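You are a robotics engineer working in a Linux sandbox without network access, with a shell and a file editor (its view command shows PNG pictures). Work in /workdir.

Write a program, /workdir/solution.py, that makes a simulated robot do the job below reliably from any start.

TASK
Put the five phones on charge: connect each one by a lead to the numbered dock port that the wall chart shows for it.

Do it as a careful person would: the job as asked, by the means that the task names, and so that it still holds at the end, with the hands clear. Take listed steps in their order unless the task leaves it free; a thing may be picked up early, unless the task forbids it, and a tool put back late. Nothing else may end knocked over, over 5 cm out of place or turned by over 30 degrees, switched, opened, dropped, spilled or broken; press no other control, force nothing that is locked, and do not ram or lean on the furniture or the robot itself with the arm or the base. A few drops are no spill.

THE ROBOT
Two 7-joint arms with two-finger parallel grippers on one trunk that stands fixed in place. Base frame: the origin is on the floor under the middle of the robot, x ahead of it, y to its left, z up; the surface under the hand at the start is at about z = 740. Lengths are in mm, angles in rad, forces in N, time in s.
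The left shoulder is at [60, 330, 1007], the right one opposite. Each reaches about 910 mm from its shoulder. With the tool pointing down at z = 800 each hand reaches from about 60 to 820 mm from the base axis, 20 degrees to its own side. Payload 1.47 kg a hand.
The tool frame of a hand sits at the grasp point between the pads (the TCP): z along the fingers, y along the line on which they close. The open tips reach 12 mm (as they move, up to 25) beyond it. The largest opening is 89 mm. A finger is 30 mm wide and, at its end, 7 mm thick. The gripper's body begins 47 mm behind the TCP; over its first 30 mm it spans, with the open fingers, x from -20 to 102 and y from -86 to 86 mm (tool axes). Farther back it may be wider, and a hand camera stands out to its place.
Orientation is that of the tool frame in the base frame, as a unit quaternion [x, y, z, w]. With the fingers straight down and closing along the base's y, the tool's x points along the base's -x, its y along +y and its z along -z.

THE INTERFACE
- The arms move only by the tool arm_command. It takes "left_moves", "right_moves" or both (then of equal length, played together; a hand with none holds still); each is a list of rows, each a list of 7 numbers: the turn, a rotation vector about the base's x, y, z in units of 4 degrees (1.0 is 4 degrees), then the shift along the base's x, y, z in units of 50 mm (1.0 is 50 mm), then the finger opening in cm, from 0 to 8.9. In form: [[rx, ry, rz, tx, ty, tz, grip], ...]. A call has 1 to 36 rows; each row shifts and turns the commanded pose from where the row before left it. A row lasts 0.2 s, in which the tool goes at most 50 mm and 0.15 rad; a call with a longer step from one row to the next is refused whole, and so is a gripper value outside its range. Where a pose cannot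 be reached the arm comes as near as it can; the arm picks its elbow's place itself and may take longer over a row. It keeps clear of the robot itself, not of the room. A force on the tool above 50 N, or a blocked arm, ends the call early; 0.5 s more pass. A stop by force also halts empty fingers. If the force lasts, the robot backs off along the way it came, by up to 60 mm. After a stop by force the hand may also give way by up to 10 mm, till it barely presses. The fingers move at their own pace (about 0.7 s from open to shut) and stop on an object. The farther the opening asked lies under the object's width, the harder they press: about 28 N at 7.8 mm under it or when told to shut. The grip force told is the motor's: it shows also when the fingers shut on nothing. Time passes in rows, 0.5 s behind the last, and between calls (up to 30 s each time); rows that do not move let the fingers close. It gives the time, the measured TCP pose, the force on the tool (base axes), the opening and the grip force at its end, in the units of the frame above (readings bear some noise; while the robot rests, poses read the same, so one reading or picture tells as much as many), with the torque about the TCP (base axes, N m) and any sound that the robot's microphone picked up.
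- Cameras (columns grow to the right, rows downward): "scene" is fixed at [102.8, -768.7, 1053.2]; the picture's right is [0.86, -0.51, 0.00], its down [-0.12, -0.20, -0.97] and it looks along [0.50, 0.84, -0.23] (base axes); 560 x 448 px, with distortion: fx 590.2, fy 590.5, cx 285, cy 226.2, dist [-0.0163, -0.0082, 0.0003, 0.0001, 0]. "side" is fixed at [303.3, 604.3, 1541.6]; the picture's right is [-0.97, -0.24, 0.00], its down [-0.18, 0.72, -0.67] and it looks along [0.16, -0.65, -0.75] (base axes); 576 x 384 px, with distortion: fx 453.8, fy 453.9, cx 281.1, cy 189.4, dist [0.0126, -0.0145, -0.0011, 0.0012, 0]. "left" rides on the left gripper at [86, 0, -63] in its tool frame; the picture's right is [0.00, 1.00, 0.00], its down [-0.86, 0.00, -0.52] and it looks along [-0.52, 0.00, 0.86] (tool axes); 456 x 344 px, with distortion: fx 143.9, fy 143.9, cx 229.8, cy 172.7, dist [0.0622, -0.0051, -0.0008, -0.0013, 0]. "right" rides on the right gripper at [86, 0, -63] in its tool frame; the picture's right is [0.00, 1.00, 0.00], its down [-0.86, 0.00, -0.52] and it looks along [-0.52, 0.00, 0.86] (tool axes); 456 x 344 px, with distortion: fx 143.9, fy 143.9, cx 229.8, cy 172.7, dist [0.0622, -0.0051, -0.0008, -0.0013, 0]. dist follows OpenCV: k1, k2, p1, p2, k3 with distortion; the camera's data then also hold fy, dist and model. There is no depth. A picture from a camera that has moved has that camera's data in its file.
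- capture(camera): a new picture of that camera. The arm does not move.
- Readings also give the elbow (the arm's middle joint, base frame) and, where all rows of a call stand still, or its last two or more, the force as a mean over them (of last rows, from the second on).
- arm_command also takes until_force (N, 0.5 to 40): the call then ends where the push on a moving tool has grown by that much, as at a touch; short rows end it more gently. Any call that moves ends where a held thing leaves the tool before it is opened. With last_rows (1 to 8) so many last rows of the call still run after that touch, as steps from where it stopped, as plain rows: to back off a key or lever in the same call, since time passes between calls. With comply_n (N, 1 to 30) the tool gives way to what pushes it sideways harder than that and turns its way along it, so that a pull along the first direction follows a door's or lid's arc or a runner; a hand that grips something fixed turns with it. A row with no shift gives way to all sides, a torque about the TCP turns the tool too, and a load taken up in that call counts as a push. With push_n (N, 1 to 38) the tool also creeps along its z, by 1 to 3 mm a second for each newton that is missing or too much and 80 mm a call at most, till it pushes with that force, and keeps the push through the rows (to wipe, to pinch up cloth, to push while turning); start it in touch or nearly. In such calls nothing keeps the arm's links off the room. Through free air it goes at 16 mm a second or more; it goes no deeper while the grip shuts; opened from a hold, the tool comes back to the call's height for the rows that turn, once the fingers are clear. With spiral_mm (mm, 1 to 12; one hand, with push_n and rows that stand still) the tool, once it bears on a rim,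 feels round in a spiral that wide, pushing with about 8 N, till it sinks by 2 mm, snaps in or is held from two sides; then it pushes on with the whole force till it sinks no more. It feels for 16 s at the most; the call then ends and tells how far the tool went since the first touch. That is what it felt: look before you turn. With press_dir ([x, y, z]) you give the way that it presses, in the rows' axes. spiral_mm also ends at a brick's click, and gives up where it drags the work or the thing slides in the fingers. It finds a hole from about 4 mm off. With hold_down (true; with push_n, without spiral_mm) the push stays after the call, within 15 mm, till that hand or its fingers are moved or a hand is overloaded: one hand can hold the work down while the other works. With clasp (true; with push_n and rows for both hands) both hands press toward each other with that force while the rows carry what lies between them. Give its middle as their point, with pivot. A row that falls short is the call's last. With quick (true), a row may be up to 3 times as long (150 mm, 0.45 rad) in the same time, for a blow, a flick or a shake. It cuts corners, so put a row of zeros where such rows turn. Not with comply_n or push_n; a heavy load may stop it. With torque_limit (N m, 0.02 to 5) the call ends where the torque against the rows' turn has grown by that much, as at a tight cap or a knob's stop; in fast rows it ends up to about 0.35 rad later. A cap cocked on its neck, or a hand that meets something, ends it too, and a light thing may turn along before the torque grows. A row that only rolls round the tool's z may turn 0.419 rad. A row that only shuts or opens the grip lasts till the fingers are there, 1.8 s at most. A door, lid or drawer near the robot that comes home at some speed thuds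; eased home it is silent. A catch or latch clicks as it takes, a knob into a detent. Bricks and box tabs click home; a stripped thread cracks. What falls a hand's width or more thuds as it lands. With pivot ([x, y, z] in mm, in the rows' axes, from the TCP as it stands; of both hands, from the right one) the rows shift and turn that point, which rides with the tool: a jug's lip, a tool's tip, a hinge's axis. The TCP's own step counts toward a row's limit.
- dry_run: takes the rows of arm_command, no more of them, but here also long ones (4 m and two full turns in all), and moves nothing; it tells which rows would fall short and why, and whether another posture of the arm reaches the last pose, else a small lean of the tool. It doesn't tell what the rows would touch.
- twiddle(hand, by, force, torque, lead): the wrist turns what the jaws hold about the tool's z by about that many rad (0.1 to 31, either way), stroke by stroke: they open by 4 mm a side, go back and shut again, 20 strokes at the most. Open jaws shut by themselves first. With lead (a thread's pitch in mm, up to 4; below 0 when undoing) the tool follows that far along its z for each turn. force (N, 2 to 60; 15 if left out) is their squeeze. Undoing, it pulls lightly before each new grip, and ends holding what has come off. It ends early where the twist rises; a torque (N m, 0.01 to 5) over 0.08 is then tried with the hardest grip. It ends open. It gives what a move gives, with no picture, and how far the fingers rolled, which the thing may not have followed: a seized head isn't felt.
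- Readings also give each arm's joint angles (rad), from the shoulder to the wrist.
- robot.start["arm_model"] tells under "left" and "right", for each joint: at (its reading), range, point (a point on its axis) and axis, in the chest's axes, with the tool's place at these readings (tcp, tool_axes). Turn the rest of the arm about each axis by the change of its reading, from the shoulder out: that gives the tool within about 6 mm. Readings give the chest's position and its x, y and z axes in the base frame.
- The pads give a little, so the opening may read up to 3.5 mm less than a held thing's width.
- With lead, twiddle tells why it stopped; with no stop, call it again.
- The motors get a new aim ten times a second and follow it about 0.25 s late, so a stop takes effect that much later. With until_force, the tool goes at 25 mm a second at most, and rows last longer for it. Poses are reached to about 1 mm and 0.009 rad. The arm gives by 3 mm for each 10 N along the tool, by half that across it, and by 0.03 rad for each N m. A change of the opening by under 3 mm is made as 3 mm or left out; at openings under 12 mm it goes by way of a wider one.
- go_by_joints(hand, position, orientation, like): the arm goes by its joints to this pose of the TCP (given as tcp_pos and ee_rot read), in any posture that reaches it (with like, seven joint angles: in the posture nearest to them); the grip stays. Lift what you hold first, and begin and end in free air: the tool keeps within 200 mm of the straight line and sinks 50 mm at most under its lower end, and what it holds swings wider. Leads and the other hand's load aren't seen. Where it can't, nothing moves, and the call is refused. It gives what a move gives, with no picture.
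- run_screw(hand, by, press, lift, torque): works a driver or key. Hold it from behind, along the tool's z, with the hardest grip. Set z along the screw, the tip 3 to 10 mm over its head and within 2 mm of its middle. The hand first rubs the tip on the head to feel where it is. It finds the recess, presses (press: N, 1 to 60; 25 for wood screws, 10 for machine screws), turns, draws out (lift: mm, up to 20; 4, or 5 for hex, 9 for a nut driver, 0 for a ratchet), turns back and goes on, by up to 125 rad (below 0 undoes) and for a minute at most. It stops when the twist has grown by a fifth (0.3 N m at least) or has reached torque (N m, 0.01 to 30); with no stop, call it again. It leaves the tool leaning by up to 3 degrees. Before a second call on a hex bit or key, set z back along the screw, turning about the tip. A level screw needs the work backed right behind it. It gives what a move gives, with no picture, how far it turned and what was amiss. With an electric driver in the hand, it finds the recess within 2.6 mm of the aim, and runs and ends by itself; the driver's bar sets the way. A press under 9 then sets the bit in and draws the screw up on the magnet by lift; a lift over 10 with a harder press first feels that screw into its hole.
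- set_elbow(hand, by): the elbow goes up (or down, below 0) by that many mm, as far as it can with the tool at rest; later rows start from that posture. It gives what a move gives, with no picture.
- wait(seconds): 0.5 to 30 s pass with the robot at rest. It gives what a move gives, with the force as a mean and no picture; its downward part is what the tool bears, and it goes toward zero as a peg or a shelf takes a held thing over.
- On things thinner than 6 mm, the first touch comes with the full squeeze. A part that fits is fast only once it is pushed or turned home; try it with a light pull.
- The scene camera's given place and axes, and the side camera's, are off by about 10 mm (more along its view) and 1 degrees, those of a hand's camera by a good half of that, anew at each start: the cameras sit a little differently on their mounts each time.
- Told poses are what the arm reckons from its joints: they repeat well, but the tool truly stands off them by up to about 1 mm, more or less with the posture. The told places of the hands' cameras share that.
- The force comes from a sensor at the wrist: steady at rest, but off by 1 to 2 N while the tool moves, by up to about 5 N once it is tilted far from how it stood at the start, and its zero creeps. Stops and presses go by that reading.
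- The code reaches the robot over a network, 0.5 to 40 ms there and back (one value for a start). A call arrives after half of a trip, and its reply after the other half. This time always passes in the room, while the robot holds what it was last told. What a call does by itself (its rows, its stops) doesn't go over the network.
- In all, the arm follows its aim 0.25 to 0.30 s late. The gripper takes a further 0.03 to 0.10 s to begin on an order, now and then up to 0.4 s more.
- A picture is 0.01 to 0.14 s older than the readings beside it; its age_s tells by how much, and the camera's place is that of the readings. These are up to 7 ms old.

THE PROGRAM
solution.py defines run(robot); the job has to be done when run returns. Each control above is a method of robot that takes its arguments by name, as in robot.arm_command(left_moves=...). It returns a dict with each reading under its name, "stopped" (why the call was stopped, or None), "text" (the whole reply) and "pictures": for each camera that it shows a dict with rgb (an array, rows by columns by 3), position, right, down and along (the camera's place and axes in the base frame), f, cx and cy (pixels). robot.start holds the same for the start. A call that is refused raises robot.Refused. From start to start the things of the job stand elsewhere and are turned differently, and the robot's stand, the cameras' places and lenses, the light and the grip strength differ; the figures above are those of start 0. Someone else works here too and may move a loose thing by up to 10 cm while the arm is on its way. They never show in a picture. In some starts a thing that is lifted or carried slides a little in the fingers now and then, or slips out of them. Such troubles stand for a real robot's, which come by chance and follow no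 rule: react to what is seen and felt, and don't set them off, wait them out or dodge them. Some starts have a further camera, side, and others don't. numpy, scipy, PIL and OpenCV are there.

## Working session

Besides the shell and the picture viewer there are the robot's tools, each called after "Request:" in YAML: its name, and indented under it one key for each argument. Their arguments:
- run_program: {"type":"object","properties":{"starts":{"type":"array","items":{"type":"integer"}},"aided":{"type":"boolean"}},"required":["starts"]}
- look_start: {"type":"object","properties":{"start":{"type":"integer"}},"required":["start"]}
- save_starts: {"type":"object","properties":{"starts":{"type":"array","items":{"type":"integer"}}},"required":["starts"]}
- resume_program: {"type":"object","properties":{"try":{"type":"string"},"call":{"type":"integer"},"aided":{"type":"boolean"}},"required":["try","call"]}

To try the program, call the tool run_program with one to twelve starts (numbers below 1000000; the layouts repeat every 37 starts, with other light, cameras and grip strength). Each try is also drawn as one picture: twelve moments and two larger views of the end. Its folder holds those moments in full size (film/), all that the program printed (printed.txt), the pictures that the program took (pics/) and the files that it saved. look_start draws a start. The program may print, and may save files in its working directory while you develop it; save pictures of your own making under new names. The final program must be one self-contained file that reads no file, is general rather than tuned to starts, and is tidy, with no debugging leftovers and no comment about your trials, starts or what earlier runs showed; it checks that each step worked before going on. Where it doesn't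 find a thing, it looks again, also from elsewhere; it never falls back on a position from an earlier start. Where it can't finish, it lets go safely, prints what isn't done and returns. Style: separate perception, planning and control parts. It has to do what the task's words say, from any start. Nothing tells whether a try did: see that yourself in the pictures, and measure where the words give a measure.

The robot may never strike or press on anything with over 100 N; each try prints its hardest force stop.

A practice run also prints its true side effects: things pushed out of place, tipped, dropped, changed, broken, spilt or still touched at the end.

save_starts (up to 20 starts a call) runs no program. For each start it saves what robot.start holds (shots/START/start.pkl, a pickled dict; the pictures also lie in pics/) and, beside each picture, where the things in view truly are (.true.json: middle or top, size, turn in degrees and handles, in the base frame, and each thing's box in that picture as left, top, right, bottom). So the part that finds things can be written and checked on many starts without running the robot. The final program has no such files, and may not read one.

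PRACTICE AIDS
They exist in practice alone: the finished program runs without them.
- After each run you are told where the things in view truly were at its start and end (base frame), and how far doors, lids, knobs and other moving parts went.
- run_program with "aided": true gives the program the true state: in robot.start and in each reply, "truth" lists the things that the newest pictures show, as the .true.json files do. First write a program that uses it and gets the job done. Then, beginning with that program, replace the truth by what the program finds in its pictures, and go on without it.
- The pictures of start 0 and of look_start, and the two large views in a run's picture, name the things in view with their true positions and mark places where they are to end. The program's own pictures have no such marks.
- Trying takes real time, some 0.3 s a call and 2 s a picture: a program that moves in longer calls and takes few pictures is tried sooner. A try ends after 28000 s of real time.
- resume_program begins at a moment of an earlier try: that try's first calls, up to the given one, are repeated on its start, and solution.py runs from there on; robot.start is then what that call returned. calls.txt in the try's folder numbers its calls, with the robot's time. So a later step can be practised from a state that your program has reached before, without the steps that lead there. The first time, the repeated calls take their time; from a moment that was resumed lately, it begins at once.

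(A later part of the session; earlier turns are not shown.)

Request:
run_program:
  starts: [195,169,172,174,179,180,181,182,183,184,187,213]
  aided: true

```text
start 195: the program ran to its end; ended at 1442 s after 759 calls; force stops 0; side effects: none; picture: runs/027_start195/film.png
truly, at the start (base frame, mm): white charging lead middle [348.0, 118.0, 743.0]; wide white plug middle [463.0, 141.0, 745.0], turned -91.0 degrees; slim white plug middle [461.0, 92.0, 744.0], turned -91.0 degrees; black charging lead middle [416.0, 121.0, 743.0]; wide black plug middle [530.0, 96.0, 744.0], turned -113.0 degrees; slim black plug middle [508.0, 46.0, 744.0], turned -115.0 degrees; purple charging lead middle [436.0, -43.0, 743.0]; wide purple plug middle [536.0, -15.0, 744.0], turned -68.0 degrees; slim purple plug middle [556.0, -65.0, 744.0], turned -68.0 degrees; pink charging lead middle [367.0, -84.0, 742.0]; wide pink plug middle [473.0, -31.0, 744.0], turned -77.0 degrees; slim pink plug middle [485.0, -84.0, 744.0], turned -77.0 degrees; grey charging lead middle [371.0, -303.0, 742.0]; wide grey plug middle [445.0, -212.0, 744.0], turned -53.0 degrees; round grey plug middle [482.0, -253.0, 744.0], turned -53.0 degrees; screen spray middle [362.0, 267.0, 793.0], turned -90.0 degrees
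truly, at the end (base frame, mm): white charging lead middle [512.0, -34.0, 764.0]; wide white plug middle [583.0, -165.0, 759.0], turned -90.0 degrees; slim white plug middle [588.0, 95.0, 789.0], turned -89.0 degrees; black charging lead middle [493.0, 122.0, 761.0]; wide black plug middle [584.0, 43.0, 760.0], turned -90.0 degrees; slim black plug middle [588.0, 199.0, 789.0], turned -90.0 degrees; purple charging lead middle [482.0, 87.0, 757.0]; wide purple plug middle [582.0, 147.0, 760.0], turned -89.0 degrees; slim purple plug middle [588.0, -9.0, 789.0], turned -90.0 degrees; pink charging lead middle [495.0, -189.0, 755.0]; wide pink plug middle [584.0, -269.0, 760.0], turned -90.0 degrees; slim pink plug middle [588.0, -113.0, 789.0], turned -90.0 degrees; grey charging lead middle [479.0, -142.0, 755.0]; wide grey plug middle [584.0, -61.0, 760.0], turned -90.0 degrees; round grey plug middle [591.0, -217.0, 789.0], turned -90.0 degrees; swab tube middle [362.0, 433.0, 780.0], turned -90.0 degrees

start 169: the program ran to its end; ended at 1339 s after 745 calls; force stops 0; side effects: none; picture: runs/027_start169/film.png
truly, at the start (base frame, mm): white charging lead middle [347.0, 225.0, 742.0]; wide white plug middle [465.0, 228.0, 744.0], turned -102.0 degrees; slim white plug middle [454.0, 175.0, 744.0], turned -102.0 degrees; black charging lead middle [438.0, 142.0, 743.0]; wide black plug middle [527.0, 213.0, 744.0], turned -61.0 degrees; slim black plug middle [553.0, 166.0, 744.0], turned -61.0 degrees; purple charging lead middle [433.0, 28.0, 743.0]; wide purple plug middle [518.0, 109.0, 744.0], turned -58.0 degrees; slim purple plug middle [545.0, 64.0, 744.0], turned -63.0 degrees; pink charging lead middle [397.0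, -32.0, 743.0]; wide pink plug middle [513.0, -21.0, 745.0], turned -94.0 degrees; slim pink plug middle [507.0, -74.0, 744.0], turned -99.0 degrees; grey charging lead middle [398.0, -231.0, 742.0]; wide grey plug middle [485.0, -152.0, 744.0], turned -61.0 degrees; round grey plug middle [515.0, -197.0, 744.0], turned -61.0 degrees; screen spray middle [362.0, 367.0, 793.0], turned -90.0 degrees
truly, at the end (base frame, mm): white charging lead middle [493.0, 224.0, 760.0]; wide white plug middle [584.0, 144.0, 760.0], turned -91.0 degrees; slim white plug middle [588.0, 299.0, 789.0], turned -89.0 degrees; black charging lead middle [503.0, 55.0, 758.0]; wide black plug middle [584.0, -65.0, 760.0], turned -89.0 degrees; slim black plug middle [588.0, 195.0, 789.0], turned -89.0 degrees; purple charging lead middle [480.0, 163.0, 753.0]; wide purple plug middle [584.0, 247.0, 760.0], turned -89.0 degrees; slim purple plug middle [588.0, 91.0, 789.0], turned -90.0 degrees; pink charging lead middle [499.0, -67.0, 761.0]; wide pink plug middle [584.0, -169.0, 760.0], turned -90.0 degrees; slim pink plug middle [588.0, -13.0, 789.0], turned -90.0 degrees; grey charging lead middle [482.0, -52.0, 755.0]; wide grey plug middle [584.0, 39.0, 760.0], turned -89.0 degrees; round grey plug middle [592.0, -117.0, 789.0], turned -90.0 degrees; swab tube middle [362.0, 533.0, 780.0], turned -90.0 degrees

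start 172: the program ran to its end; ended at 806 s after 453 calls; force stops 0; side effects: none; picture: runs/027_start172/film.png
truly, at the start (base frame, mm): white charging lead middle [303.0, 404.0, 742.0]; wide white plug middle [421.0, 403.0, 744.0], turned -104.0 degrees; slim white plug middle [408.0, 350.0, 744.0], turned -104.0 degrees; black charging lead middle [317.0, 223.0, 742.0]; wide black plug middle [419.0, 281.0, 744.0], turned -74.0 degrees; slim black plug middle [434.0, 229.0, 744.0], turned -74.0 degrees; purple charging lead middle [344.0, 93.0, 743.0]; wide purple plug middle [455.0, 131.0, 744.0], turned -85.0 degrees; slim purple plug middle [461.0, 77.0, 744.0], turned -84.0 degrees; pink charging lead middle [272.0, 110.0, 742.0]; wide pink plug middle [375.0, 167.0, 744.0], turned -74.0 degrees; slim pink plug middle [390.0, 115.0, 744.0], turned -75.0 degrees; grey charging lead middle [309.0, -84.0, 742.0]; wide grey plug middle [424.0, -59.0, 744.0], turned -91.0 degrees; round grey plug middle [427.0, -113.0, 744.0], turned -91.0 degrees; yellow cased phone middle [560.0, -67.0, 789.0], turned -90.0 degrees
truly, at the end (base frame, mm): white charging lead middle [399.0, 290.0, 757.0]; wide white plug middle [484.0, 193.0, 760.0], turned -90.0 degrees; slim white plug middle [488.0, 349.0, 788.0], turned -88.0 degrees; black charging lead middle [417.0, 118.0, 765.0]; wide black plug middle [483.0, -15.0, 760.0], turned -91.0 degrees; slim black plug middle [488.0, 245.0, 789.0], turned -89.0 degrees; purple charging lead middle [398.0, -24.0, 757.0]; wide purple plug middle [484.0, -119.0, 760.0], turned -91.0 degrees; slim purple plug middle [488.0, 37.0, 788.0], turned -90.0 degrees; pink charging lead middle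 [377.0, 215.0, 757.0]; wide pink plug middle [484.0, 297.0, 760.0], turned -90.0 degrees; slim pink plug middle [487.0, 141.0, 789.0], turned -91.0 degrees; grey charging lead middle [383.0, -9.0, 754.0]; wide grey plug middle [484.0, 89.0, 760.0], turned -89.0 degrees; round grey plug middle [492.0, -67.0, 789.0], turned -90.0 degrees; dust brush middle [262.0, 530.0, 784.0], turned -90.0 degrees

start 174: the program ran to its end; ended at 866 s after 467 calls; force stops 0; side effects: none; picture: runs/027_start174/film.png
truly, at the start (base frame, mm): white charging lead middle [259.0, 96.0, 742.0]; wide white plug middle [372.0, 129.0, 744.0], turned -87.0 degrees; slim white plug middle [375.0, 75.0, 744.0], turned -87.0 degrees; black charging lead middle [253.0, -88.0, 742.0]; wide black plug middle [370.0, -87.0, 744.0], turned -103.0 degrees; slim black plug middle [358.0, -140.0, 744.0], turned -103.0 degrees; purple charging lead middle [333.0, -108.0, 745.0]; wide purple plug middle [437.0, -57.0, 744.0], turned -77.0 degrees; slim purple plug middle [449.0, -110.0, 744.0], turned -77.0 degrees; pink charging lead middle [327.0, -212.0, 743.0]; wide pink plug middle [439.0, -175.0, 744.0], turned -86.0 degrees; slim pink plug middle [443.0, -229.0, 744.0], turned -86.0 degrees; grey charging lead middle [266.0, -239.0, 742.0]; wide grey plug middle [379.0, -209.0, 744.0], turned -89.0 degrees; round grey plug middle [385.0, -263.0, 744.0], turned -89.0 degrees; red cased phone middle [582.0, 45.0, 789.0], turned -90.0 degrees
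truly, at the end (base frame, mm): white charging lead middle [392.0, 74.0, 759.0]; wide white plug middle [483.0, -7.0, 759.0], turned -90.0 degrees; slim white plug middle [487.0, 149.0, 789.0], turned -89.0 degrees; black charging lead middle [378.0, 15.0, 757.0]; wide black plug middle [483.0, 97.0, 760.0], turned -89.0 degrees; slim black plug middle [488.0, -59.0, 789.0], turned -91.0 degrees; purple charging lead middle [411.0, -82.0, 764.0]; wide purple plug middle [484.0, -215.0, 759.0], turned -90.0 degrees; slim purple plug middle [488.0, 45.0, 789.0], turned -89.0 degrees; pink charging lead middle [394.0, -206.0, 763.0]; wide pink plug middle [484.0, -319.0, 760.0], turned -91.0 degrees; slim pink plug middle [486.0, -161.0, 789.0], turned -94.0 degrees; grey charging lead middle [379.0, -200.0, 757.0]; wide grey plug middle [484.0, -111.0, 760.0], turned -90.0 degrees; round grey plug middle [491.0, -267.0, 789.0], turned -90.0 degrees; white caddy middle [447.0, 367.0, 753.0], turned -90.0 degrees

start 179: the program ran to its end; ended at 864 s after 471 calls; force stops 0; side effects: none; picture: runs/027_start179/film.png
truly, at the start (base frame, mm): white charging lead middle [251.0, 120.0, 742.0]; wide white plug middle [344.0, 190.0, 744.0], turned -66.0 degrees; slim white plug middle [366.0, 141.0, 744.0], turned -66.0 degrees; black charging lead middle [322.0, 44.0, 742.0]; wide black plug middle [425.0, 117.0, 744.0], turned -60.0 degrees; slim black plug middle [426.0, 62.0, 744.0], turned -58.0 degrees; purple charging lead middle [337.0, -30.0, 742.0]; wide purple plug middle [448.0, 1.0, 744.0], turned -85.0 degrees; slim purple plug middle [454.0, -52.0, 744.0], turned -87.0 degrees; pink charging lead middle [255.0,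 -57.0, 743.0]; wide pink plug middle [376.0, -40.0, 744.0], turned -93.0 degrees; slim pink plug middle [360.0, -101.0, 744.0], turned -96.0 degrees; grey charging lead middle [303.0, -227.0, 742.0]; wide grey plug middle [420.0, -210.0, 744.0], turned -95.0 degrees; round grey plug middle [419.0, -264.0, 744.0], turned -95.0 degrees; red cased phone middle [582.0, 95.0, 789.0], turned -90.0 degrees
truly, at the end (base frame, mm): white charging lead middle [393.0, 124.0, 760.0]; wide white plug middle [484.0, 43.0, 760.0], turned -90.0 degrees; slim white plug middle [488.0, 199.0, 789.0], turned -90.0 degrees; black charging lead middle [415.0, -32.0, 762.0]; wide black plug middle [484.0, -165.0, 760.0], turned -91.0 degrees; slim black plug middle [488.0, 95.0, 789.0], turned -89.0 degrees; purple charging lead middle [378.0, 62.0, 756.0]; wide purple plug middle [483.0, 147.0, 760.0], turned -88.0 degrees; slim purple plug middle [488.0, -9.0, 789.0], turned -90.0 degrees; pink charging lead middle [391.0, -172.0, 757.0]; wide pink plug middle [484.0, -269.0, 760.0], turned -90.0 degrees; slim pink plug middle [487.0, -113.0, 788.0], turned -89.0 degrees; grey charging lead middle [384.0, -162.0, 754.0]; wide grey plug middle [483.0, -61.0, 760.0], turned -88.0 degrees; round grey plug middle [492.0, -217.0, 789.0], turned -90.0 degrees; white caddy middle [447.0, 417.0, 753.0], turned -90.0 degrees

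start 180: the program ran to its end; ended at 867 s after 466 calls; force stops 0; side effects: none; picture: runs/027_start180/film.png
truly, at the start (base frame, mm): white charging lead middle [384.0, 377.0, 742.0]; wide white plug middle [505.0, 393.0, 744.0], turned -107.0 degrees; slim white plug middle [489.0, 342.0, 744.0], turned -107.0 degrees; black charging lead middle [374.0, 276.0, 742.0]; wide black plug middle [482.0, 230.0, 744.0], turned -126.0 degrees; slim black plug middle [450.0, 187.0, 744.0], turned -126.0 degrees; purple charging lead middle [352.0, 54.0, 743.0]; wide purple plug middle [438.0, 122.0, 744.0], turned -74.0 degrees; slim purple plug middle [476.0, 77.0, 744.0], turned -68.0 degrees; pink charging lead middle [356.0, 52.0, 745.0]; wide pink plug middle [468.0, 40.0, 744.0], turned 87.0 degrees; slim pink plug middle [454.0, -4.0, 744.0], turned 58.0 degrees; grey charging lead middle [367.0, -37.0, 743.0]; wide grey plug middle [474.0, -86.0, 744.0], turned -127.0 degrees; round grey plug middle [444.0, -132.0, 744.0], turned -127.0 degrees; screen spray middle [312.0, 417.0, 793.0], turned -90.0 degrees
truly, at the end (base frame, mm): white charging lead middle [444.0, 278.0, 761.0]; wide white plug middle [534.0, 193.0, 760.0], turned -90.0 degrees; slim white plug middle [538.0, 349.0, 789.0], turned -90.0 degrees; black charging lead middle [462.0, 119.0, 761.0]; wide black plug middle [534.0, -15.0, 760.0], turned -90.0 degrees; slim black plug middle [537.0, 245.0, 788.0], turned -89.0 degrees; purple charging lead middle [481.0, 154.0, 759.0]; wide purple plug middle [533.0, 296.0, 760.0], turned -87.0 degrees; slim purple plug middle [538.0, 141.0, 789.0], turned -89.0 degrees; pink charging lead middle [480.0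, -8.0, 759.0]; wide pink plug middle [534.0, -118.0, 760.0], turned 89.0 degrees; slim pink plug middle [538.0, 37.0, 789.0], turned 90.0 degrees; grey charging lead middle [436.0, 21.0, 756.0]; wide grey plug middle [534.0, 89.0, 760.0], turned -90.0 degrees; round grey plug middle [541.0, -67.0, 789.0], turned -90.0 degrees; dust brush middle [312.0, 530.0, 784.0], turned -90.0 degrees

start 181: the program ran to its end; ended at 764 s after 420 calls; force stops 0; side effects: none; picture: runs/027_start181/film.png
truly, at the start (base frame, mm): white charging lead middle [282.0, 276.0, 742.0]; wide white plug middle [405.0, 274.0, 744.0], turned -123.0 degrees; slim white plug middle [376.0, 228.0, 744.0], turned -123.0 degrees; black charging lead middle [290.0, 155.0, 742.0]; wide black plug middle [404.0, 186.0, 744.0], turned -88.0 degrees; slim black plug middle [406.0, 132.0, 744.0], turned -88.0 degrees; purple charging lead middle [313.0, -15.0, 742.0]; wide purple plug middle [421.0, 32.0, 744.0], turned -80.0 degrees; slim purple plug middle [431.0, -21.0, 744.0], turned -80.0 degrees; pink charging lead middle [316.0, -102.0, 742.0]; wide pink plug middle [433.0, -91.0, 744.0], turned -98.0 degrees; slim pink plug middle [426.0, -145.0, 744.0], turned -98.0 degrees; grey charging lead middle [280.0, -259.0, 742.0]; wide grey plug middle [380.0, -196.0, 744.0], turned -71.0 degrees; round grey plug middle [401.0, -245.0, 744.0], turned -71.0 degrees; yellow cased phone middle [560.0, -167.0, 789.0], turned -90.0 degrees
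truly, at the end (base frame, mm): white charging lead middle [396.0, 178.0, 761.0]; wide white plug middle [484.0, 93.0, 760.0], turned -90.0 degrees; slim white plug middle [488.0, 249.0, 789.0], turned -90.0 degrees; black charging lead middle [415.0, 17.0, 763.0]; wide black plug middle [484.0, -115.0, 760.0], turned -90.0 degrees; slim black plug middle [488.0, 145.0, 789.0], turned -89.0 degrees; purple charging lead middle [378.0, 115.0, 757.0]; wide purple plug middle [484.0, 197.0, 760.0], turned -90.0 degrees; slim purple plug middle [488.0, 41.0, 789.0], turned -90.0 degrees; pink charging lead middle [393.0, -120.0, 758.0]; wide pink plug middle [484.0, -218.0, 760.0], turned -91.0 degrees; slim pink plug middle [488.0, -63.0, 789.0], turned -90.0 degrees; grey charging lead middle [383.0, -111.0, 754.0]; wide grey plug middle [483.0, -12.0, 760.0], turned -88.0 degrees; round grey plug middle [491.0, -167.0, 789.0], turned -90.0 degrees; swab tube middle [262.0, 483.0, 780.0], turned -90.0 degrees

start 182: the program ran to its end; ended at 840 s after 461 calls; force stops 0; side effects: none; picture: runs/027_start182/film.png
truly, at the start (base frame, mm): white charging lead middle [323.0, 271.0, 742.0]; wide white plug middle [445.0, 278.0, 744.0], turned -113.0 degrees; slim white plug middle [424.0, 228.0, 744.0], turned -113.0 degrees; black charging lead middle [300.0, 160.0, 742.0]; wide black plug middle [417.0, 145.0, 744.0], turned -110.0 degrees; slim black plug middle [398.0, 95.0, 744.0], turned -110.0 degrees; purple charging lead middle [333.0, 14.0, 742.0]; wide purple plug middle [446.0, 46.0, 744.0], turned -87.0 degrees; slim purple plug middle [448.0, -8.0, 744.0], turned -87.0 degrees; pink charging lead middle [259.0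, -25.0, 743.0]; wide pink plug middle [371.0, 10.0, 744.0], turned -86.0 degrees; slim pink plug middle [375.0, -44.0, 744.0], turned -86.0 degrees; grey charging lead middle [338.0, -274.0, 742.0]; wide grey plug middle [423.0, -192.0, 744.0], turned -59.0 degrees; round grey plug middle [454.0, -236.0, 744.0], turned -59.0 degrees; yellow cased phone middle [560.0, -167.0, 789.0], turned -90.0 degrees
truly, at the end (base frame, mm): white charging lead middle [395.0, 177.0, 761.0]; wide white plug middle [484.0, 93.0, 760.0], turned -90.0 degrees; slim white plug middle [488.0, 249.0, 789.0], turned -90.0 degrees; black charging lead middle [413.0, 16.0, 763.0]; wide black plug middle [484.0, -115.0, 760.0], turned -90.0 degrees; slim black plug middle [487.0, 144.0, 789.0], turned -88.0 degrees; purple charging lead middle [377.0, 116.0, 757.0]; wide purple plug middle [484.0, 197.0, 760.0], turned -90.0 degrees; slim purple plug middle [487.0, 42.0, 789.0], turned -92.0 degrees; pink charging lead middle [391.0, -121.0, 758.0]; wide pink plug middle [484.0, -219.0, 760.0], turned -91.0 degrees; slim pink plug middle [487.0, -63.0, 788.0], turned -90.0 degrees; grey charging lead middle [384.0, -112.0, 754.0]; wide grey plug middle [484.0, -11.0, 760.0], turned -89.0 degrees; round grey plug middle [490.0, -167.0, 789.0], turned -90.0 degrees; swab tube middle [262.0, 483.0, 780.0], turned -90.0 degrees

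start 183: the program ran to its end; ended at 816 s after 447 calls; force stops 0; side effects: none; picture: runs/027_start183/film.png
truly, at the start (base frame, mm): white charging lead middle [285.0, 322.0, 742.0]; wide white plug middle [395.0, 363.0, 744.0], turned -83.0 degrees; slim white plug middle [402.0, 309.0, 744.0], turned -83.0 degrees; black charging lead middle [310.0, 246.0, 742.0]; wide black plug middle [427.0, 258.0, 744.0], turned -98.0 degrees; slim black plug middle [420.0, 204.0, 744.0], turned -98.0 degrees; purple charging lead middle [292.0, 104.0, 742.0]; wide purple plug middle [407.0, 130.0, 744.0], turned -90.0 degrees; slim purple plug middle [406.0, 76.0, 744.0], turned -90.0 degrees; pink charging lead middle [278.0, 23.0, 742.0]; wide pink plug middle [395.0, 23.0, 744.0], turned -103.0 degrees; slim pink plug middle [383.0, -30.0, 744.0], turned -103.0 degrees; grey charging lead middle [293.0, -158.0, 742.0]; wide grey plug middle [388.0, -89.0, 744.0], turned -67.0 degrees; round grey plug middle [413.0, -137.0, 744.0], turned -67.0 degrees; screen spray middle [262.0, 417.0, 793.0], turned -90.0 degrees
truly, at the end (base frame, mm): white charging lead middle [393.0, 274.0, 760.0]; wide white plug middle [484.0, 193.0, 760.0], turned -90.0 degrees; slim white plug middle [488.0, 349.0, 789.0], turned -89.0 degrees; black charging lead middle [413.0, 118.0, 763.0]; wide black plug middle [483.0, -14.0, 760.0], turned -92.0 degrees; slim black plug middle [488.0, 245.0, 789.0], turned -90.0 degrees; purple charging lead middle [378.0, 215.0, 757.0]; wide purple plug middle [484.0, 297.0, 760.0], turned -90.0 degrees; slim purple plug middle [488.0, 141.0, 788.0], turned -91.0 degrees; pink charging lead middle [392.0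, -21.0, 758.0]; wide pink plug middle [484.0, -119.0, 760.0], turned -91.0 degrees; slim pink plug middle [488.0, 38.0, 788.0], turned -92.0 degrees; grey charging lead middle [384.0, -12.0, 754.0]; wide grey plug middle [484.0, 89.0, 760.0], turned -89.0 degrees; round grey plug middle [492.0, -66.0, 789.0], turned -90.0 degrees; dust brush middle [262.0, 530.0, 784.0], turned -90.0 degrees

start 184: the program ran to its end; ended at 993 s after 547 calls; force stops 0; side effects: none; picture: runs/027_start184/film.png
truly, at the start (base frame, mm): white charging lead middle [305.0, 140.0, 743.0]; wide white plug middle [382.0, 228.0, 744.0], turned -53.0 degrees; slim white plug middle [414.0, 185.0, 744.0], turned -57.0 degrees; black charging lead middle [327.0, 77.0, 743.0]; wide black plug middle [432.0, 122.0, 744.0], turned -76.0 degrees; slim black plug middle [447.0, 72.0, 744.0], turned -81.0 degrees; purple charging lead middle [312.0, -30.0, 742.0]; wide purple plug middle [430.0, -24.0, 744.0], turned -101.0 degrees; slim purple plug middle [420.0, -78.0, 744.0], turned -101.0 degrees; pink charging lead middle [284.0, -155.0, 742.0]; wide pink plug middle [400.0, -135.0, 744.0], turned -93.0 degrees; slim pink plug middle [397.0, -189.0, 744.0], turned -93.0 degrees; grey charging lead middle [298.0, -315.0, 742.0]; wide grey plug middle [386.0, -236.0, 744.0], turned -62.0 degrees; round grey plug middle [416.0, -282.0, 744.0], turned -62.0 degrees; blue cased phone middle [582.0, 199.0, 789.0], turned -90.0 degrees
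truly, at the end (base frame, mm): white charging lead middle [393.0, 124.0, 759.0]; wide white plug middle [483.0, 43.0, 759.0], turned -90.0 degrees; slim white plug middle [488.0, 199.0, 789.0], turned -89.0 degrees; black charging lead middle [414.0, -33.0, 762.0]; wide black plug middle [484.0, -165.0, 759.0], turned -91.0 degrees; slim black plug middle [488.0, 95.0, 789.0], turned -90.0 degrees; purple charging lead middle [377.0, 65.0, 757.0]; wide purple plug middle [484.0, 147.0, 760.0], turned -90.0 degrees; slim purple plug middle [487.0, -8.0, 789.0], turned -91.0 degrees; pink charging lead middle [392.0, -171.0, 758.0]; wide pink plug middle [484.0, -269.0, 760.0], turned -90.0 degrees; slim pink plug middle [487.0, -113.0, 788.0], turned -91.0 degrees; grey charging lead middle [385.0, -162.0, 754.0]; wide grey plug middle [484.0, -61.0, 760.0], turned -90.0 degrees; round grey plug middle [492.0, -217.0, 789.0], turned -90.0 degrees; swab tube middle [262.0, 433.0, 780.0], turned -90.0 degrees

start 187: the program ran to its end; ended at 1248 s after 675 calls; force stops 0; side effects: none; picture: runs/027_start187/film.png
truly, at the start (base frame, mm): white charging lead middle [310.0, 102.0, 743.0]; wide white plug middle [422.0, 154.0, 744.0], turned -77.0 degrees; slim white plug middle [421.0, 99.0, 744.0], turned -81.0 degrees; black charging lead middle [272.0, 35.0, 743.0]; wide black plug middle [389.0, 37.0, 744.0], turned -100.0 degrees; slim black plug middle [379.0, -16.0, 744.0], turned -105.0 degrees; purple charging lead middle [336.0, -72.0, 743.0]; wide purple plug middle [444.0, -26.0, 744.0], turned -76.0 degrees; slim purple plug middle [453.0, -80.0, 744.0], turned -80.0 degrees; pink charging lead middle [273.0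, -130.0, 743.0]; wide pink plug middle [382.0, -155.0, 745.0], turned -124.0 degrees; slim pink plug middle [367.0, -210.0, 744.0], turned -117.0 degrees; grey charging lead middle [257.0, -275.0, 742.0]; wide grey plug middle [375.0, -263.0, 744.0], turned -97.0 degrees; round grey plug middle [372.0, -317.0, 744.0], turned -97.0 degrees; yellow cased phone middle [560.0, -267.0, 789.0], turned -90.0 degrees
truly, at the end (base frame, mm): white charging lead middle [393.0, 75.0, 760.0]; wide white plug middle [483.0, -7.0, 760.0], turned -90.0 degrees; slim white plug middle [488.0, 149.0, 789.0], turned -90.0 degrees; black charging lead middle [414.0, -83.0, 763.0]; wide black plug middle [484.0, -215.0, 760.0], turned -91.0 degrees; slim black plug middle [488.0, 45.0, 789.0], turned -90.0 degrees; purple charging lead middle [378.0, 15.0, 757.0]; wide purple plug middle [484.0, 97.0, 760.0], turned -90.0 degrees; slim purple plug middle [488.0, -59.0, 789.0], turned -90.0 degrees; pink charging lead middle [392.0, -220.0, 758.0]; wide pink plug middle [484.0, -319.0, 760.0], turned -91.0 degrees; slim pink plug middle [488.0, -163.0, 789.0], turned -90.0 degrees; grey charging lead middle [384.0, -212.0, 754.0]; wide grey plug middle [483.0, -111.0, 760.0], turned -89.0 degrees; round grey plug middle [492.0, -267.0, 789.0], turned -90.0 degrees; cleaning putty pot middle [262.0, 449.0, 761.0], turned -90.0 degrees

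start 213: the program ran to its end; ended at 1510 s after 810 calls; force stops 0; side effects: none; picture: runs/027_start213/film.png
truly, at the start (base frame, mm): white charging lead middle [326.0, 188.0, 743.0]; wide white plug middle [411.0, 266.0, 744.0], turned -68.0 degrees; slim white plug middle [440.0, 218.0, 744.0], turned -59.0 degrees; black charging lead middle [298.0, 172.0, 744.0]; wide black plug middle [416.0, 158.0, 745.0], turned -110.0 degrees; slim black plug middle [396.0, 108.0, 744.0], turned -109.0 degrees; purple charging lead middle [313.0, 42.0, 742.0]; wide purple plug middle [431.0, 48.0, 744.0], turned -100.0 degrees; slim purple plug middle [421.0, -5.0, 744.0], turned -100.0 degrees; pink charging lead middle [334.0, -146.0, 743.0]; wide pink plug middle [435.0, -77.0, 744.0], turned -66.0 degrees; slim pink plug middle [444.0, -130.0, 744.0], turned -66.0 degrees; grey charging lead middle [337.0, -213.0, 743.0]; wide grey plug middle [449.0, -177.0, 744.0], turned -82.0 degrees; round grey plug middle [458.0, -230.0, 744.0], turned -86.0 degrees; yellow cased phone middle [560.0, -167.0, 789.0], turned -90.0 degrees
truly, at the end (base frame, mm): white charging lead middle [413.0, 16.0, 764.0]; wide white plug middle [484.0, -115.0, 760.0], turned -90.0 degrees; slim white plug middle [488.0, 145.0, 789.0], turned -89.0 degrees; black charging lead middle [393.0, 174.0, 760.0]; wide black plug middle [484.0, 93.0, 760.0], turned -90.0 degrees; slim black plug middle [488.0, 249.0, 789.0], turned -90.0 degrees; purple charging lead middle [377.0, 115.0, 757.0]; wide purple plug middle [484.0, 197.0, 760.0], turned -89.0 degrees; slim purple plug middle [487.0, 41.0, 788.0], turned -91.0 degrees; pink charging lead middle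 [394.0, -128.0, 756.0]; wide pink plug middle [483.0, -218.0, 759.0], turned -92.0 degrees; slim pink plug middle [488.0, -63.0, 789.0], turned -90.0 degrees; grey charging lead middle [385.0, -113.0, 754.0]; wide grey plug middle [484.0, -11.0, 760.0], turned -89.0 degrees; round grey plug middle [492.0, -167.0, 789.0], turned -90.0 degrees; swab tube middle [262.0, 483.0, 780.0], turned -90.0 degrees
```

```bash
cd /workdir && ls runs/027_start180 | grep -v shot_ && cat runs/027_start180/printed.txt | head -5; python sm.py '027*' | cut -c1-300
```

```text
calls.txt
film
film.png
log.txt
pics
printed.txt
solution.py
== 027_start169
S16
TANGLE bl/wh:120,326 pu/pi:208,168 pi/pu:107,292
 blw[-155 102.6]#24 whw#25
whS [-72 260] #26 I [-143 141] -29 0.88 RELAY to [-72 260] rest 0.1 w 12.5 run [-12]
 blw[-125 208]#27 piw[-62 -24.1]#28 pis#29 grw#30 grr#31 bls#32 puw#33 pus#34 piw#35 S36
TANGLE pu/pi:242,186 pi/pu:124,308
TANGLE comb piW/puS puS/piW
 piw[-55 -15.6]#44 pus[-115 18.4]#45
piW [-55 46.8] #46 I [-72 -13] -5 0.85 RELAY to [-65 50.8] rest -0.1 w 15.8 SWAPPED
 pus[-55 -15.6]#47
piW [-110 10.4] INSPECT False [-65.9 50.3] 4 0.73 S48
piW [-110 10.4] INSPECT False [-66.1 51.4] 4 0.73 S52
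piW [-110 10.4] INSPECT False [-66 51.1] 4 0.69 S56 SWAP FAILED MISSING piW ?[-65.2 51.1 4.6]
puS [-72 52] #70 I [-54 -14] 0 0.78 RELAY to [-92 16] rest 0.0 w 12.5 MISSING piW ?[-65.2 51.1 4.6]
puS [-72 52] #71 I [-91 15] 6 0.77 MISSING piW ?[-65.2 51.1 4.6]
puS [-72 52] #72 I [-91 16] 6 0.72 MISSING piW ?[-65.2 51.1 4.6]
puS [-72 52] #73 I [-91 15] 6 0.73 MISSING piW ?[-65.2 51.1 4.6]
 puw#74 S75
TANGLE pu/bl:195,234 pu/bl:131,302 MISSING piW ?[-65.2 51.1 4.6]
grR #93 I [-71 -156] 4 0.51 GRIP rest -0.3 w 9.2 SEATED (0, 0) [14.1 -0 0.3] MISSING piW ?[-65.2 51.1 4.6]
piS #94 I [-70 -61] 0 0.82 GRIP rest -0.1 w 12.5 SEATED (0, 0) [7 0.3 0.2] MISSING piW ?[-63.2 52.1 4.6]
puS [-72 52] #95 I [-89 15] 6 0.74 RELAY to [-72 16] rest -0.1 w 12.5 MISSING piW ?[-59.2 54.1 4.6]
puS [-72 52] #96 I [-71 16] 0 0.77 RELAY to [-122 68] rest -0.1 w 12.5 MISSING piW ?[-59.2 54.1 4.6]
grW #97 I [-64 -100] 6 0.73 GRIP rest 0.0 w 15.8 SEATED (0, 0) [8.6 0.2 0.3] MISSING piW ?[-59.2 54.1 4.6]
puS #98 I [-119 68] 6 0.75 GRIP rest -0.0 w 12.5 SEATED (0, 0) [6.1 0.2 -0.1] MISSING piW ?[-59.2 54.1 4.6]
blS #99 I [-71 155] 19 0.78 GRIP rest 0.0 w 12.5 SEATED (0, 0) [6.2 -0.2 -0.2] MISSING piW ?[-59.2 54.1 4.6]
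puW #100 I [-71 113] 8 0.8 GRIP rest 0.0 w 15.8 SEATED (0, 0) [7.8 0 0.3] MISSING piW ?[-59.2 54.1 4.6]
blW #101 I [-115 217] 36 0.88 GRIP rest 0.1 w 15.8 SEATED (0, 0) [6.5 -0.1 0.8] MISSING piW ?[-59.2 54.1 4.6]
whS #102 I [-71 259] 1 0.91 GRIP rest 0.2 w 12.5 SEATED (0, 0) [8.1 -0.3 -0.5] MISSING piW ?[-59.2 54.1 4.6]
 whW#103 S113
piW #117 I [-59 53] 17 0.62 RELAY to [-74 25] CORD [-99 41.1] rest 0.0 w 2.6 S118
piW #122 I [-64 33] 6 0.81 GRIP rest 0.1 w 15.8 SEATED (0, 0) [7 0.2 0.8] !!#729 right hand out of reach, approached as f
REAL 1463 cpu 132
== 027_start172
S16
TANGLE pu/pi:230,277
 puw[-98 4]#24 grw#25 grr#26 pus#27 piw#28
piS [-72 52] #29 I [-101 28] 13 0.84 RELAY to [-72 52] rest 0.1 w 12.3 run [-89 10]
 blw[-125 208]#30 bls#31 S32
TANGLE pi/bl:204,230 pi/bl:162,273
 grR#40 puS#41
puW #42 I [-72 10.7] 10 0.76 GRIP rest -0.2 w 16.0 SEATED (0, 1.4) [6.6 -0 0.2]
grW #43 I [-62 -98] 8 0.76 RELAY to [-62 -116] rest -0.1 w 16.0 run [12]
 grW#44 piS#45 blS#46 piW#47 blW#48 whS#49
whW #50 I [-75 315.8] -30 0.94 GRIP rest -0.3 w 16.0 SEATED (0, 0) [7.7 -0.3 -0.5] PRESS puS True (np.float64(0.6), 10.0)
REAL 936 cpu 55
== 027_start174
S16
TANGLE pu/bl:144,78 pu/bl:222,272 pu/bl:339,372 pi/gr:222,148
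 whw#24 whs#25 puw[-125 208]#26 pus#27 blw#28 bls#29 piw#30 pis#31 S32
TANGLE bl/pu:88,346 bl/pu:200,188
 grR#40 piS#41 piW#42
grW #43 I [-112 -88] 35 0.8 RELAY to [-62 -124] rest -0.1 w 3.3 run [-90 -13.1] S44
grW #48 I [-29 -124] -1 0.9 RELAY to [-102 -56] CORD [-66 -124] rest 0.1 w 3.0 S49
grW #53 I [-90 -42] 28 0.45 RELAY to [-72 -104] rest -0.1 w 15.9 run [-40 -0]
 grW#54 blS#55 puS#56 blW#57 puW#58 whS#59 whW#60
REAL 1041 cpu 61
== 027_start179
S16
TANGLE pi/pu:134,219
piW [-72 -16] #24 I [-121 20] -3 0.87 RELAY to [-72 -24] rest 0.1 w 15.9 run [-79 2]
 whw#25 whs#26
grW [-72 -104] #27 I [-80 -149] -5 0.72 err [3 1.3] 0 RELAY to [-72 -104] rest -0.5 w 15.9
grR [-72 -156] #28 I [-80 -203] -5 0.56 err [2 1] 0 RELAY to [-72 -156] rest -0.1 w 8.7
 puw[-62 81.8]#29 pus#30 blw[-125 208]#31 bls#32 puw#33 pis#34 piw#35 S36
TANGLE
 grR#44 piS#45 piW#46 grW#47 puS#48 blS#49 puW#50
blW #51 I [-105 238] 42 0.86 RELAY to [-125 208] rest -0.2 w 15.9 run [-6]
blW #52 #53 I [-65 234] 9 0.86 GRIP rest -0.2 w 15.9 SEATED (0, 1.4) [8 0.2 0.4]
 whS#54 whW#55
REAL 1014 cpu 60
== 027_start180
S16
TANGLE pi/pu:165,129 pi/pu:285,129 pi/pu:360,344 pi/pu:86,350? pu/gr:238,240? pu/gr:296,180?
 blw[-125 208]#24 grw#25 grr#26 bls#27 puw#28 pus#29
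piW [-72 0] #30 I [-78 -46] -17 0.81 err [0 0] 179 RELAY to [-72 0] rest -0.1 w 16.0
piS [-72 -52] #31 I [-102 -71.7] -51 0.8 err [0 0] -180 RELAY to [-72 -52] rest 0.1 w 12.4
 grw#32 S33
TANGLE pi/pu:189,179 pi/pu:253,179 pi/pu:119,322 pi/pu:323,322
 grR#41
piS #42 I [-72 -50] -22 0.78 err [0 0] -180 GRIP rest 0.3 w 12.4 SEATED (0, 0) [6.7 -0.6 -0.3]
piW #43 I [-43 -1] 41 0.79 err [1 0] -179 GRIP rest -0.0 w 16.0 SEATED (0, 0) [7.4 -0.1 0.3]
grW #44 I [-55 -94.9] 11 0.68 RELAY to [-62 -144] rest 0.2 w 16.0 run [24]
grW #45 I [-53 -137] -1 0.78 RELAY to [-132 -152] CORD [-144 -145] rest -0.1 w 2.4 S46
grW #50 I [-136 -134] 13 0.74 GRIP rest 0.1 w 16.0 run [-32 -0.1] SEATED (0, 0) [7.2 0 0.3]
puW [-72 104] #51 I [-85 75] 69 0.83 RELAY to [-72 104] rest 0.1 w 16.0 !!#331 heard: thud
 puS#52 blS#53 puW#54
blW #55 #56 I [-97 233] 31 0.85 GRIP rest 0.2 w 16.0 SEATED (0, 0) [6.4 0.4 0.7]
 whS#57 whW#58
REAL 1070 cpu 60
== 027_start181
S16
TANGLE
 puw#24 pus#25 piw#26 pis#27 grw#28 grr#29 whw#30
whS [-72 260] #31 I [-122 239] -32 0.87 RELAY to [-72 260] FLIP rest 0.0 w 12.4 S32
TANGLE
 grR#40 piS#41 piW#42 grW#43 puS#44 blS#45 blw[-125 208]#46 puW#47 blW#48 whS#49 whW#50
REAL 867 cpu 47
== 027_start182
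S16
TANGLE pi/pu:132,232
 piw[-62 -28]#24 grw#25 grr#26
piS [-72 -52] #27 I [-119 -34] 17 0.79 RELAY to [-72 -64] rest 0.2 w 12.4 c 1 run [-12 -0]
 blw[-125 208]#28 bls#29 puw#30 pus#31 piw#32 whw#33 whs#34 S35
TANGLE pi/pu:190,251 pi/pu:158,285
 grR#43 piS#44 piW#45 grW#46 puS#47 blS#48
puW #49 I [-68 106] 9 0.79
 blw[-125 208]#50 puW#51 blW#52 whS#53 whW#54
REAL 952 cpu 55
== 027_start183
S16
TANGLE
 puw#24 pus#25 piw#26 pis#27
grW [-72 -104] #28 I [-110 -179] 23 0.82 err [2 -0] 0 RELAY to [-72 -104] rest -0.1 w 16.0
 grr#29 whw#30 whs#31 blw[-125 208]#32 bls#33 puw#34 S35
TANGLE
 grR#43 piS#44 piW#45 grW#46 puS#47 blS#48 puW#49 blW#50 whS#51
whW #52 I [-63 317] 6 0.92 GRIP rest 0.3 w 16.0 SEATED (0, 1.4) [8.6 -0.1 0.2]
REAL 921 cpu 57
== 027_start184
S16
TANGLE bl/wh:204,239 wh/bl:302,142
 puw[-62 96]#24 pus#25 piw#26 pis#27 grw#28
grR [-72 -156] #29 I [-80 -222] 2 0.61 err [3 0.7] 0 RELAY to [-72 -156] rest 0.2 w 9.2
 whw#30 bls#31 blw[-88 182]#32 blw[-88 194]#33
blW [-98 206] #34 I [-87 194] 0 0.79
blW [-98 206] #35 I [-87 194] 0 0.77 S36
TANGLE bl/wh:174,252 wh/bl:324,103
TANGLE comb whS/blW blW/whS
 whs[-55 271.6]#44 blw[-105 213.6]#45
whS [-55 213.2] #46 I [-66 265] 21 0.89 RELAY to [-55 185.2] rest -0.2 w 12.4 SWAPPED
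 blw[-55 271.6]#47 whs[-115 225.6]#48
blW [-55 213.2] #49 I [-53 272] 10 0.82 RELAY to [-75 193.2] rest -0.1 w 15.9 SWAPPED
 whs#50 blw[-125 208]#51 S52
TANGLE
 grR#60 piS#61 piW#62 grW#63 puS#64 blS#65 puW#66 blW#67 whS#68 whW#69
REAL 1133 cpu 74
== 027_start187
S16
TANGLE wh/bl:250,172 bl/wh:134,284 pu/pi:226,158 pi/pu:106,285
 whw#24 whs#25 blw[-125 204]#26 bls#27 piw#28 pis#29 grw#30 grr#31 pus#32 puw#33 S34
TANGLE wh/bl:250,142 bl/wh:82,312 pu/pi:248,197 pi/pu:129,318
TANGLE comb blW/whS whS/blW
blW [-55 192.4] #42 I [-121 207.6] -12 0.88 [740.0, 750.0] RELAY to [-55 192.4] rest -0.1 w 16.1
 whs[-115 226.4]#43
blW [-55 254.8] #44 I [-73 193] -6 0.86 RELAY to [-65 258.8] rest 0.1 w 16.1 SWAPPED
 whs[-55 192.4]#45 blw[-115 226.4]#46
whS [-55 254.8] #47 I [-54 191] 0 0.88 RELAY to [-75 262.8] rest 0.2 w 12.2 SWAPPED
blW [-125 208] #48 I [-113 227] -2 0.83 RELAY to [-125 208] rest -0.1 w 16.1 c 10 S49
TANGLE wh/bl:241,156 wh/bl:284,110 pu/pi:248,197 pi/pu:128,318
TANGLE comb piW/puS puS/piW
 piw[-55 -15.6]#57 pus[-105 22.4]#58
piW [-55 46.8] #59 I [-69 -12.2] -10 0.87 RELAY to [-55 54.8] rest 0.1 w 16.1 SWAPPED
 pus[-55 -15.6]#60 piw[-115 22.4]#61
puS [-55 46.8] #62 I [-55 -15] -1 0.77 RELAY to [-75 58.8] rest 0.1 w 12.2 SWAPPED
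 piw#63 S64
TANGLE wh/bl:240,155 wh/bl:284,110
 grR#72 piS#73 piW#74 grW#75 puS#76 blS#77
puW #78 I [-73 106] 10 0.81
blW [-125 208] #79 I [-96 231] 30 0.88 RELAY to [-125 204] rest 0.2 w 16.1 run [-12 -0]
 puW#80
blW #81 I [-102 235] 43 0.87 GRIP rest -0.3 w 16.1 c 1 run [-18 -0] SEATED (0, 0) [7.3 -0.1 -0.1]
 whS#82 whW#83
REAL 1376 cpu 91
== 027_start195
S16
TANGLE wh/bl:40,118 bl/wh:240,134 wh/bl:305,330 pu/pi:230,130
whS [-72 188.4] #24 I [-136 152] -1 0.89 RELAY to [-62 196.4] rest -0.3 w 12.8 run [18]
whW [-72 312] #25 I [-133 203.9] -13 0.91 [740.0, 751.0] RELAY to [-125 243.9] CORD [-228 211] rest -1.1 w 2.9 S26
piS [-72 -52] #30 I [-112 -22.7] 14 0.88 RELAY to [-72 -52] rest 0.2 w 12.3 run [-38 0]
 puw[-135 89.9]#31 pus[-88 65]#32 grw#33
blS [-98 150] #34 I [-92 108] -24 0.82 RELAY to [-118 146] rest 0.0 w 12.3 run [18 -0]
piW [-72 0] #35 I [-125 29.8] 12 0.84 RELAY to [-125 0] CORD [-165 21] rest -0.1 w 2.9 S36
 grr#40 puw#41 bls[-108 149]#42
whW [-72 312] #43 I [-124 234] -6 0.93 [740.0, 750.0] RELAY to [-72 312] rest -0.4 w 16.1
 whs#44 blw[-125 204]#45 S46 blw[-125 212]#50 S51
TANGLE wh/bl:154,173 bl/wh:247,208 wh/bl:276,302 wh/bl:323,102
TANGLE comb whS/blW whW/blW whS/blS blS/whW
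 whs[-55 271.6]#59 blw[-115 233.6]#60
whS [-55 213.2] #61 I [-65 269] 4 0.92 RELAY to [-65 197.2] rest 0.1 w 12.3 SWAPPED
 whw[-55 327.6]#62 blw[-105 281.6]#63
whW [-55 265.2] #64 I [-62 324] 10 0.91 RELAY to [-65 249.2] rest -0.1 w 16.1 SWAPPED
 whs[-55 211.6]#65 bls[-115 185.6]#66
whS [-55 161.2] #67 I [-53 210] 3 0.92 RELAY to [-65 149.2] rest 0.2 w 12.3 SWAPPED
 bls[-55 192.4]#68 whw[-115 226.4]#69
blS [-55 254.8] #70 I [-60 193] -2 0.75 RELAY to [-45 286.8] rest 0.3 w 12.3 SWAPPED
blW [-72 312] #71 #72 I [-79 304] 10 0.8 RELAY to [-72 316] rest -0.3 w 16.1
 bls#73 whw[-125 208]#74 S75
TANGLE
 grR#83 piS#84 grW#85 piW#86 puS#87 whS#88 puW#89
whW #90 #91 I [-73 244.5] 1 0.96 RELAY to [-115 176] rest 0.1 w 16.1 run [42 -0]
 whW#92
blS !!#691 left hand out of reach, approached as fa #93 I [-111 254] 25 0.71 GRIP rest -0.1 w 12.3 SEATED (0, 0) [7.8 -0.2 0.1]
 blW#94
REAL 1610 cpu 112
== 027_start213
S16
TANGLE bl/wh:146,144 wh/bl:210,280 bl/wh:335,280 bl/wh:62,359
 puw[-62 83.1]#24 pus#25 piw#26 pis#27 grw#28 grr#29 whw#30 whs#31 blw[-115 188]#32 bls[-62 148]#33
blW [-125 208] #34 I [-91 182] -28 0.86 [740.0, 750.0] RELAY to [-115 188] rest -0.1 w 16.0
 puw#35
blW [-98 207] #36 I [-106 187] -25 0.85 [740.0, 750.0] RELAY to [-88 195] rest -0.1 w 16.0
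blW [-98 208] #37 I [-86 196] -6 0.8 [740.0, 750.0] S38
TANGLE bl/wh:143,178 wh/bl:231,274 bl/wh:314,276 bl/wh:63,335 gr/pi:188,228 pi/gr:311,118
TANGLE comb blW/whS blW/whW blS/whS whW/blS
blW [-55 192.4] #46 I [-86 196] -6 0.81 [740.0, 750.0] RELAY to [-55 192.4] rest 0.2 w 16.0
 whs[-115 230.4]#47
blW [-55 254.8] #48 I [-80 187] 2 0.81 RELAY to [-55 274.8] rest 0.1 w 16.0 SWAPPED
blW [-55 244.4] #49 I [-53 273] 6 0.77 [739.0, 753.0] RELAY to [-45 260.4] rest -0.1 w 16.0
whW [-110 270.4] #50 I [-113 274] 42 0.95 RELAY to [-115 286.4] FLIP rest -0.2 w 16.0 run [18]
blW [-55 306.8] #51 I [-59 260] 9 0.89 RELAY to [-65 326.8] rest -0.1 w 16.0 run [12 -0] SWAPPED
 bls[-55 140.4]#52 whs[-105 190.4]#53
blS [-55 202.8] #54 I [-61 141] -13 0.82 RELAY to [-55 222.8] rest -0.1 w 12.3 SWAPPED
whW [-55 275.6] #55 I [-123 278] 29 0.95 RELAY to [-55 275.6] rest -0.2 w 16.0 run [-60 0.6]
 bls[-115 241.6]#56
whW [-55 213.2] #57 I [-62 273] 3 0.96 RELAY to [-45 193.2] rest -0.1 w 16.0 SWAPPED
 whs#58 whw[-125 204]#59 bls#60 S61
TANGLE gr/pi:207,226 pi/gr:252,178
TANGLE comb piS/grW grW/piS
 pis[-45 -36.4]#69 grw[-105 -98.4]#70
piS [-55 -98.8] #71 I [-57 -41] 21 0.87 RELAY to [-55 -122.8] rest 0.2 w 12.3 SWAPPED
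 grw[-55 -40.4]#72 pis[-105 -82.4]#73
grW [-55 -98.8] #74 I [-55 -40] 11 0.79 RELAY to [-55 -114.8] rest 0.0 w 16.0 SWAPPED
 pis#75 S76
TANGLE gr/pi:234,249 gr/pi:164,310
 grR#84 piS#85 piw[-125 0]#86 grW#87
piW #88 I [-105 23] 41 0.9 GRIP rest 0.1 w 16.0 run [-12 -0] SEATED (0, 0) [11.6 -0 -2.6]
 puS#89 whS#90
puW #91 I [-64 108] 4 0.81
 whw[-125 208]#92 puW#93
whW #94 I [-103 245] 15 0.94 GRIP rest 0.0 w 16.0 c 1 run [-43.9 -1.6] SEATED (0, 0) [0.7 -0.2 0.6]
 blS#95 blW#96
REAL 1726 cpu 115
```

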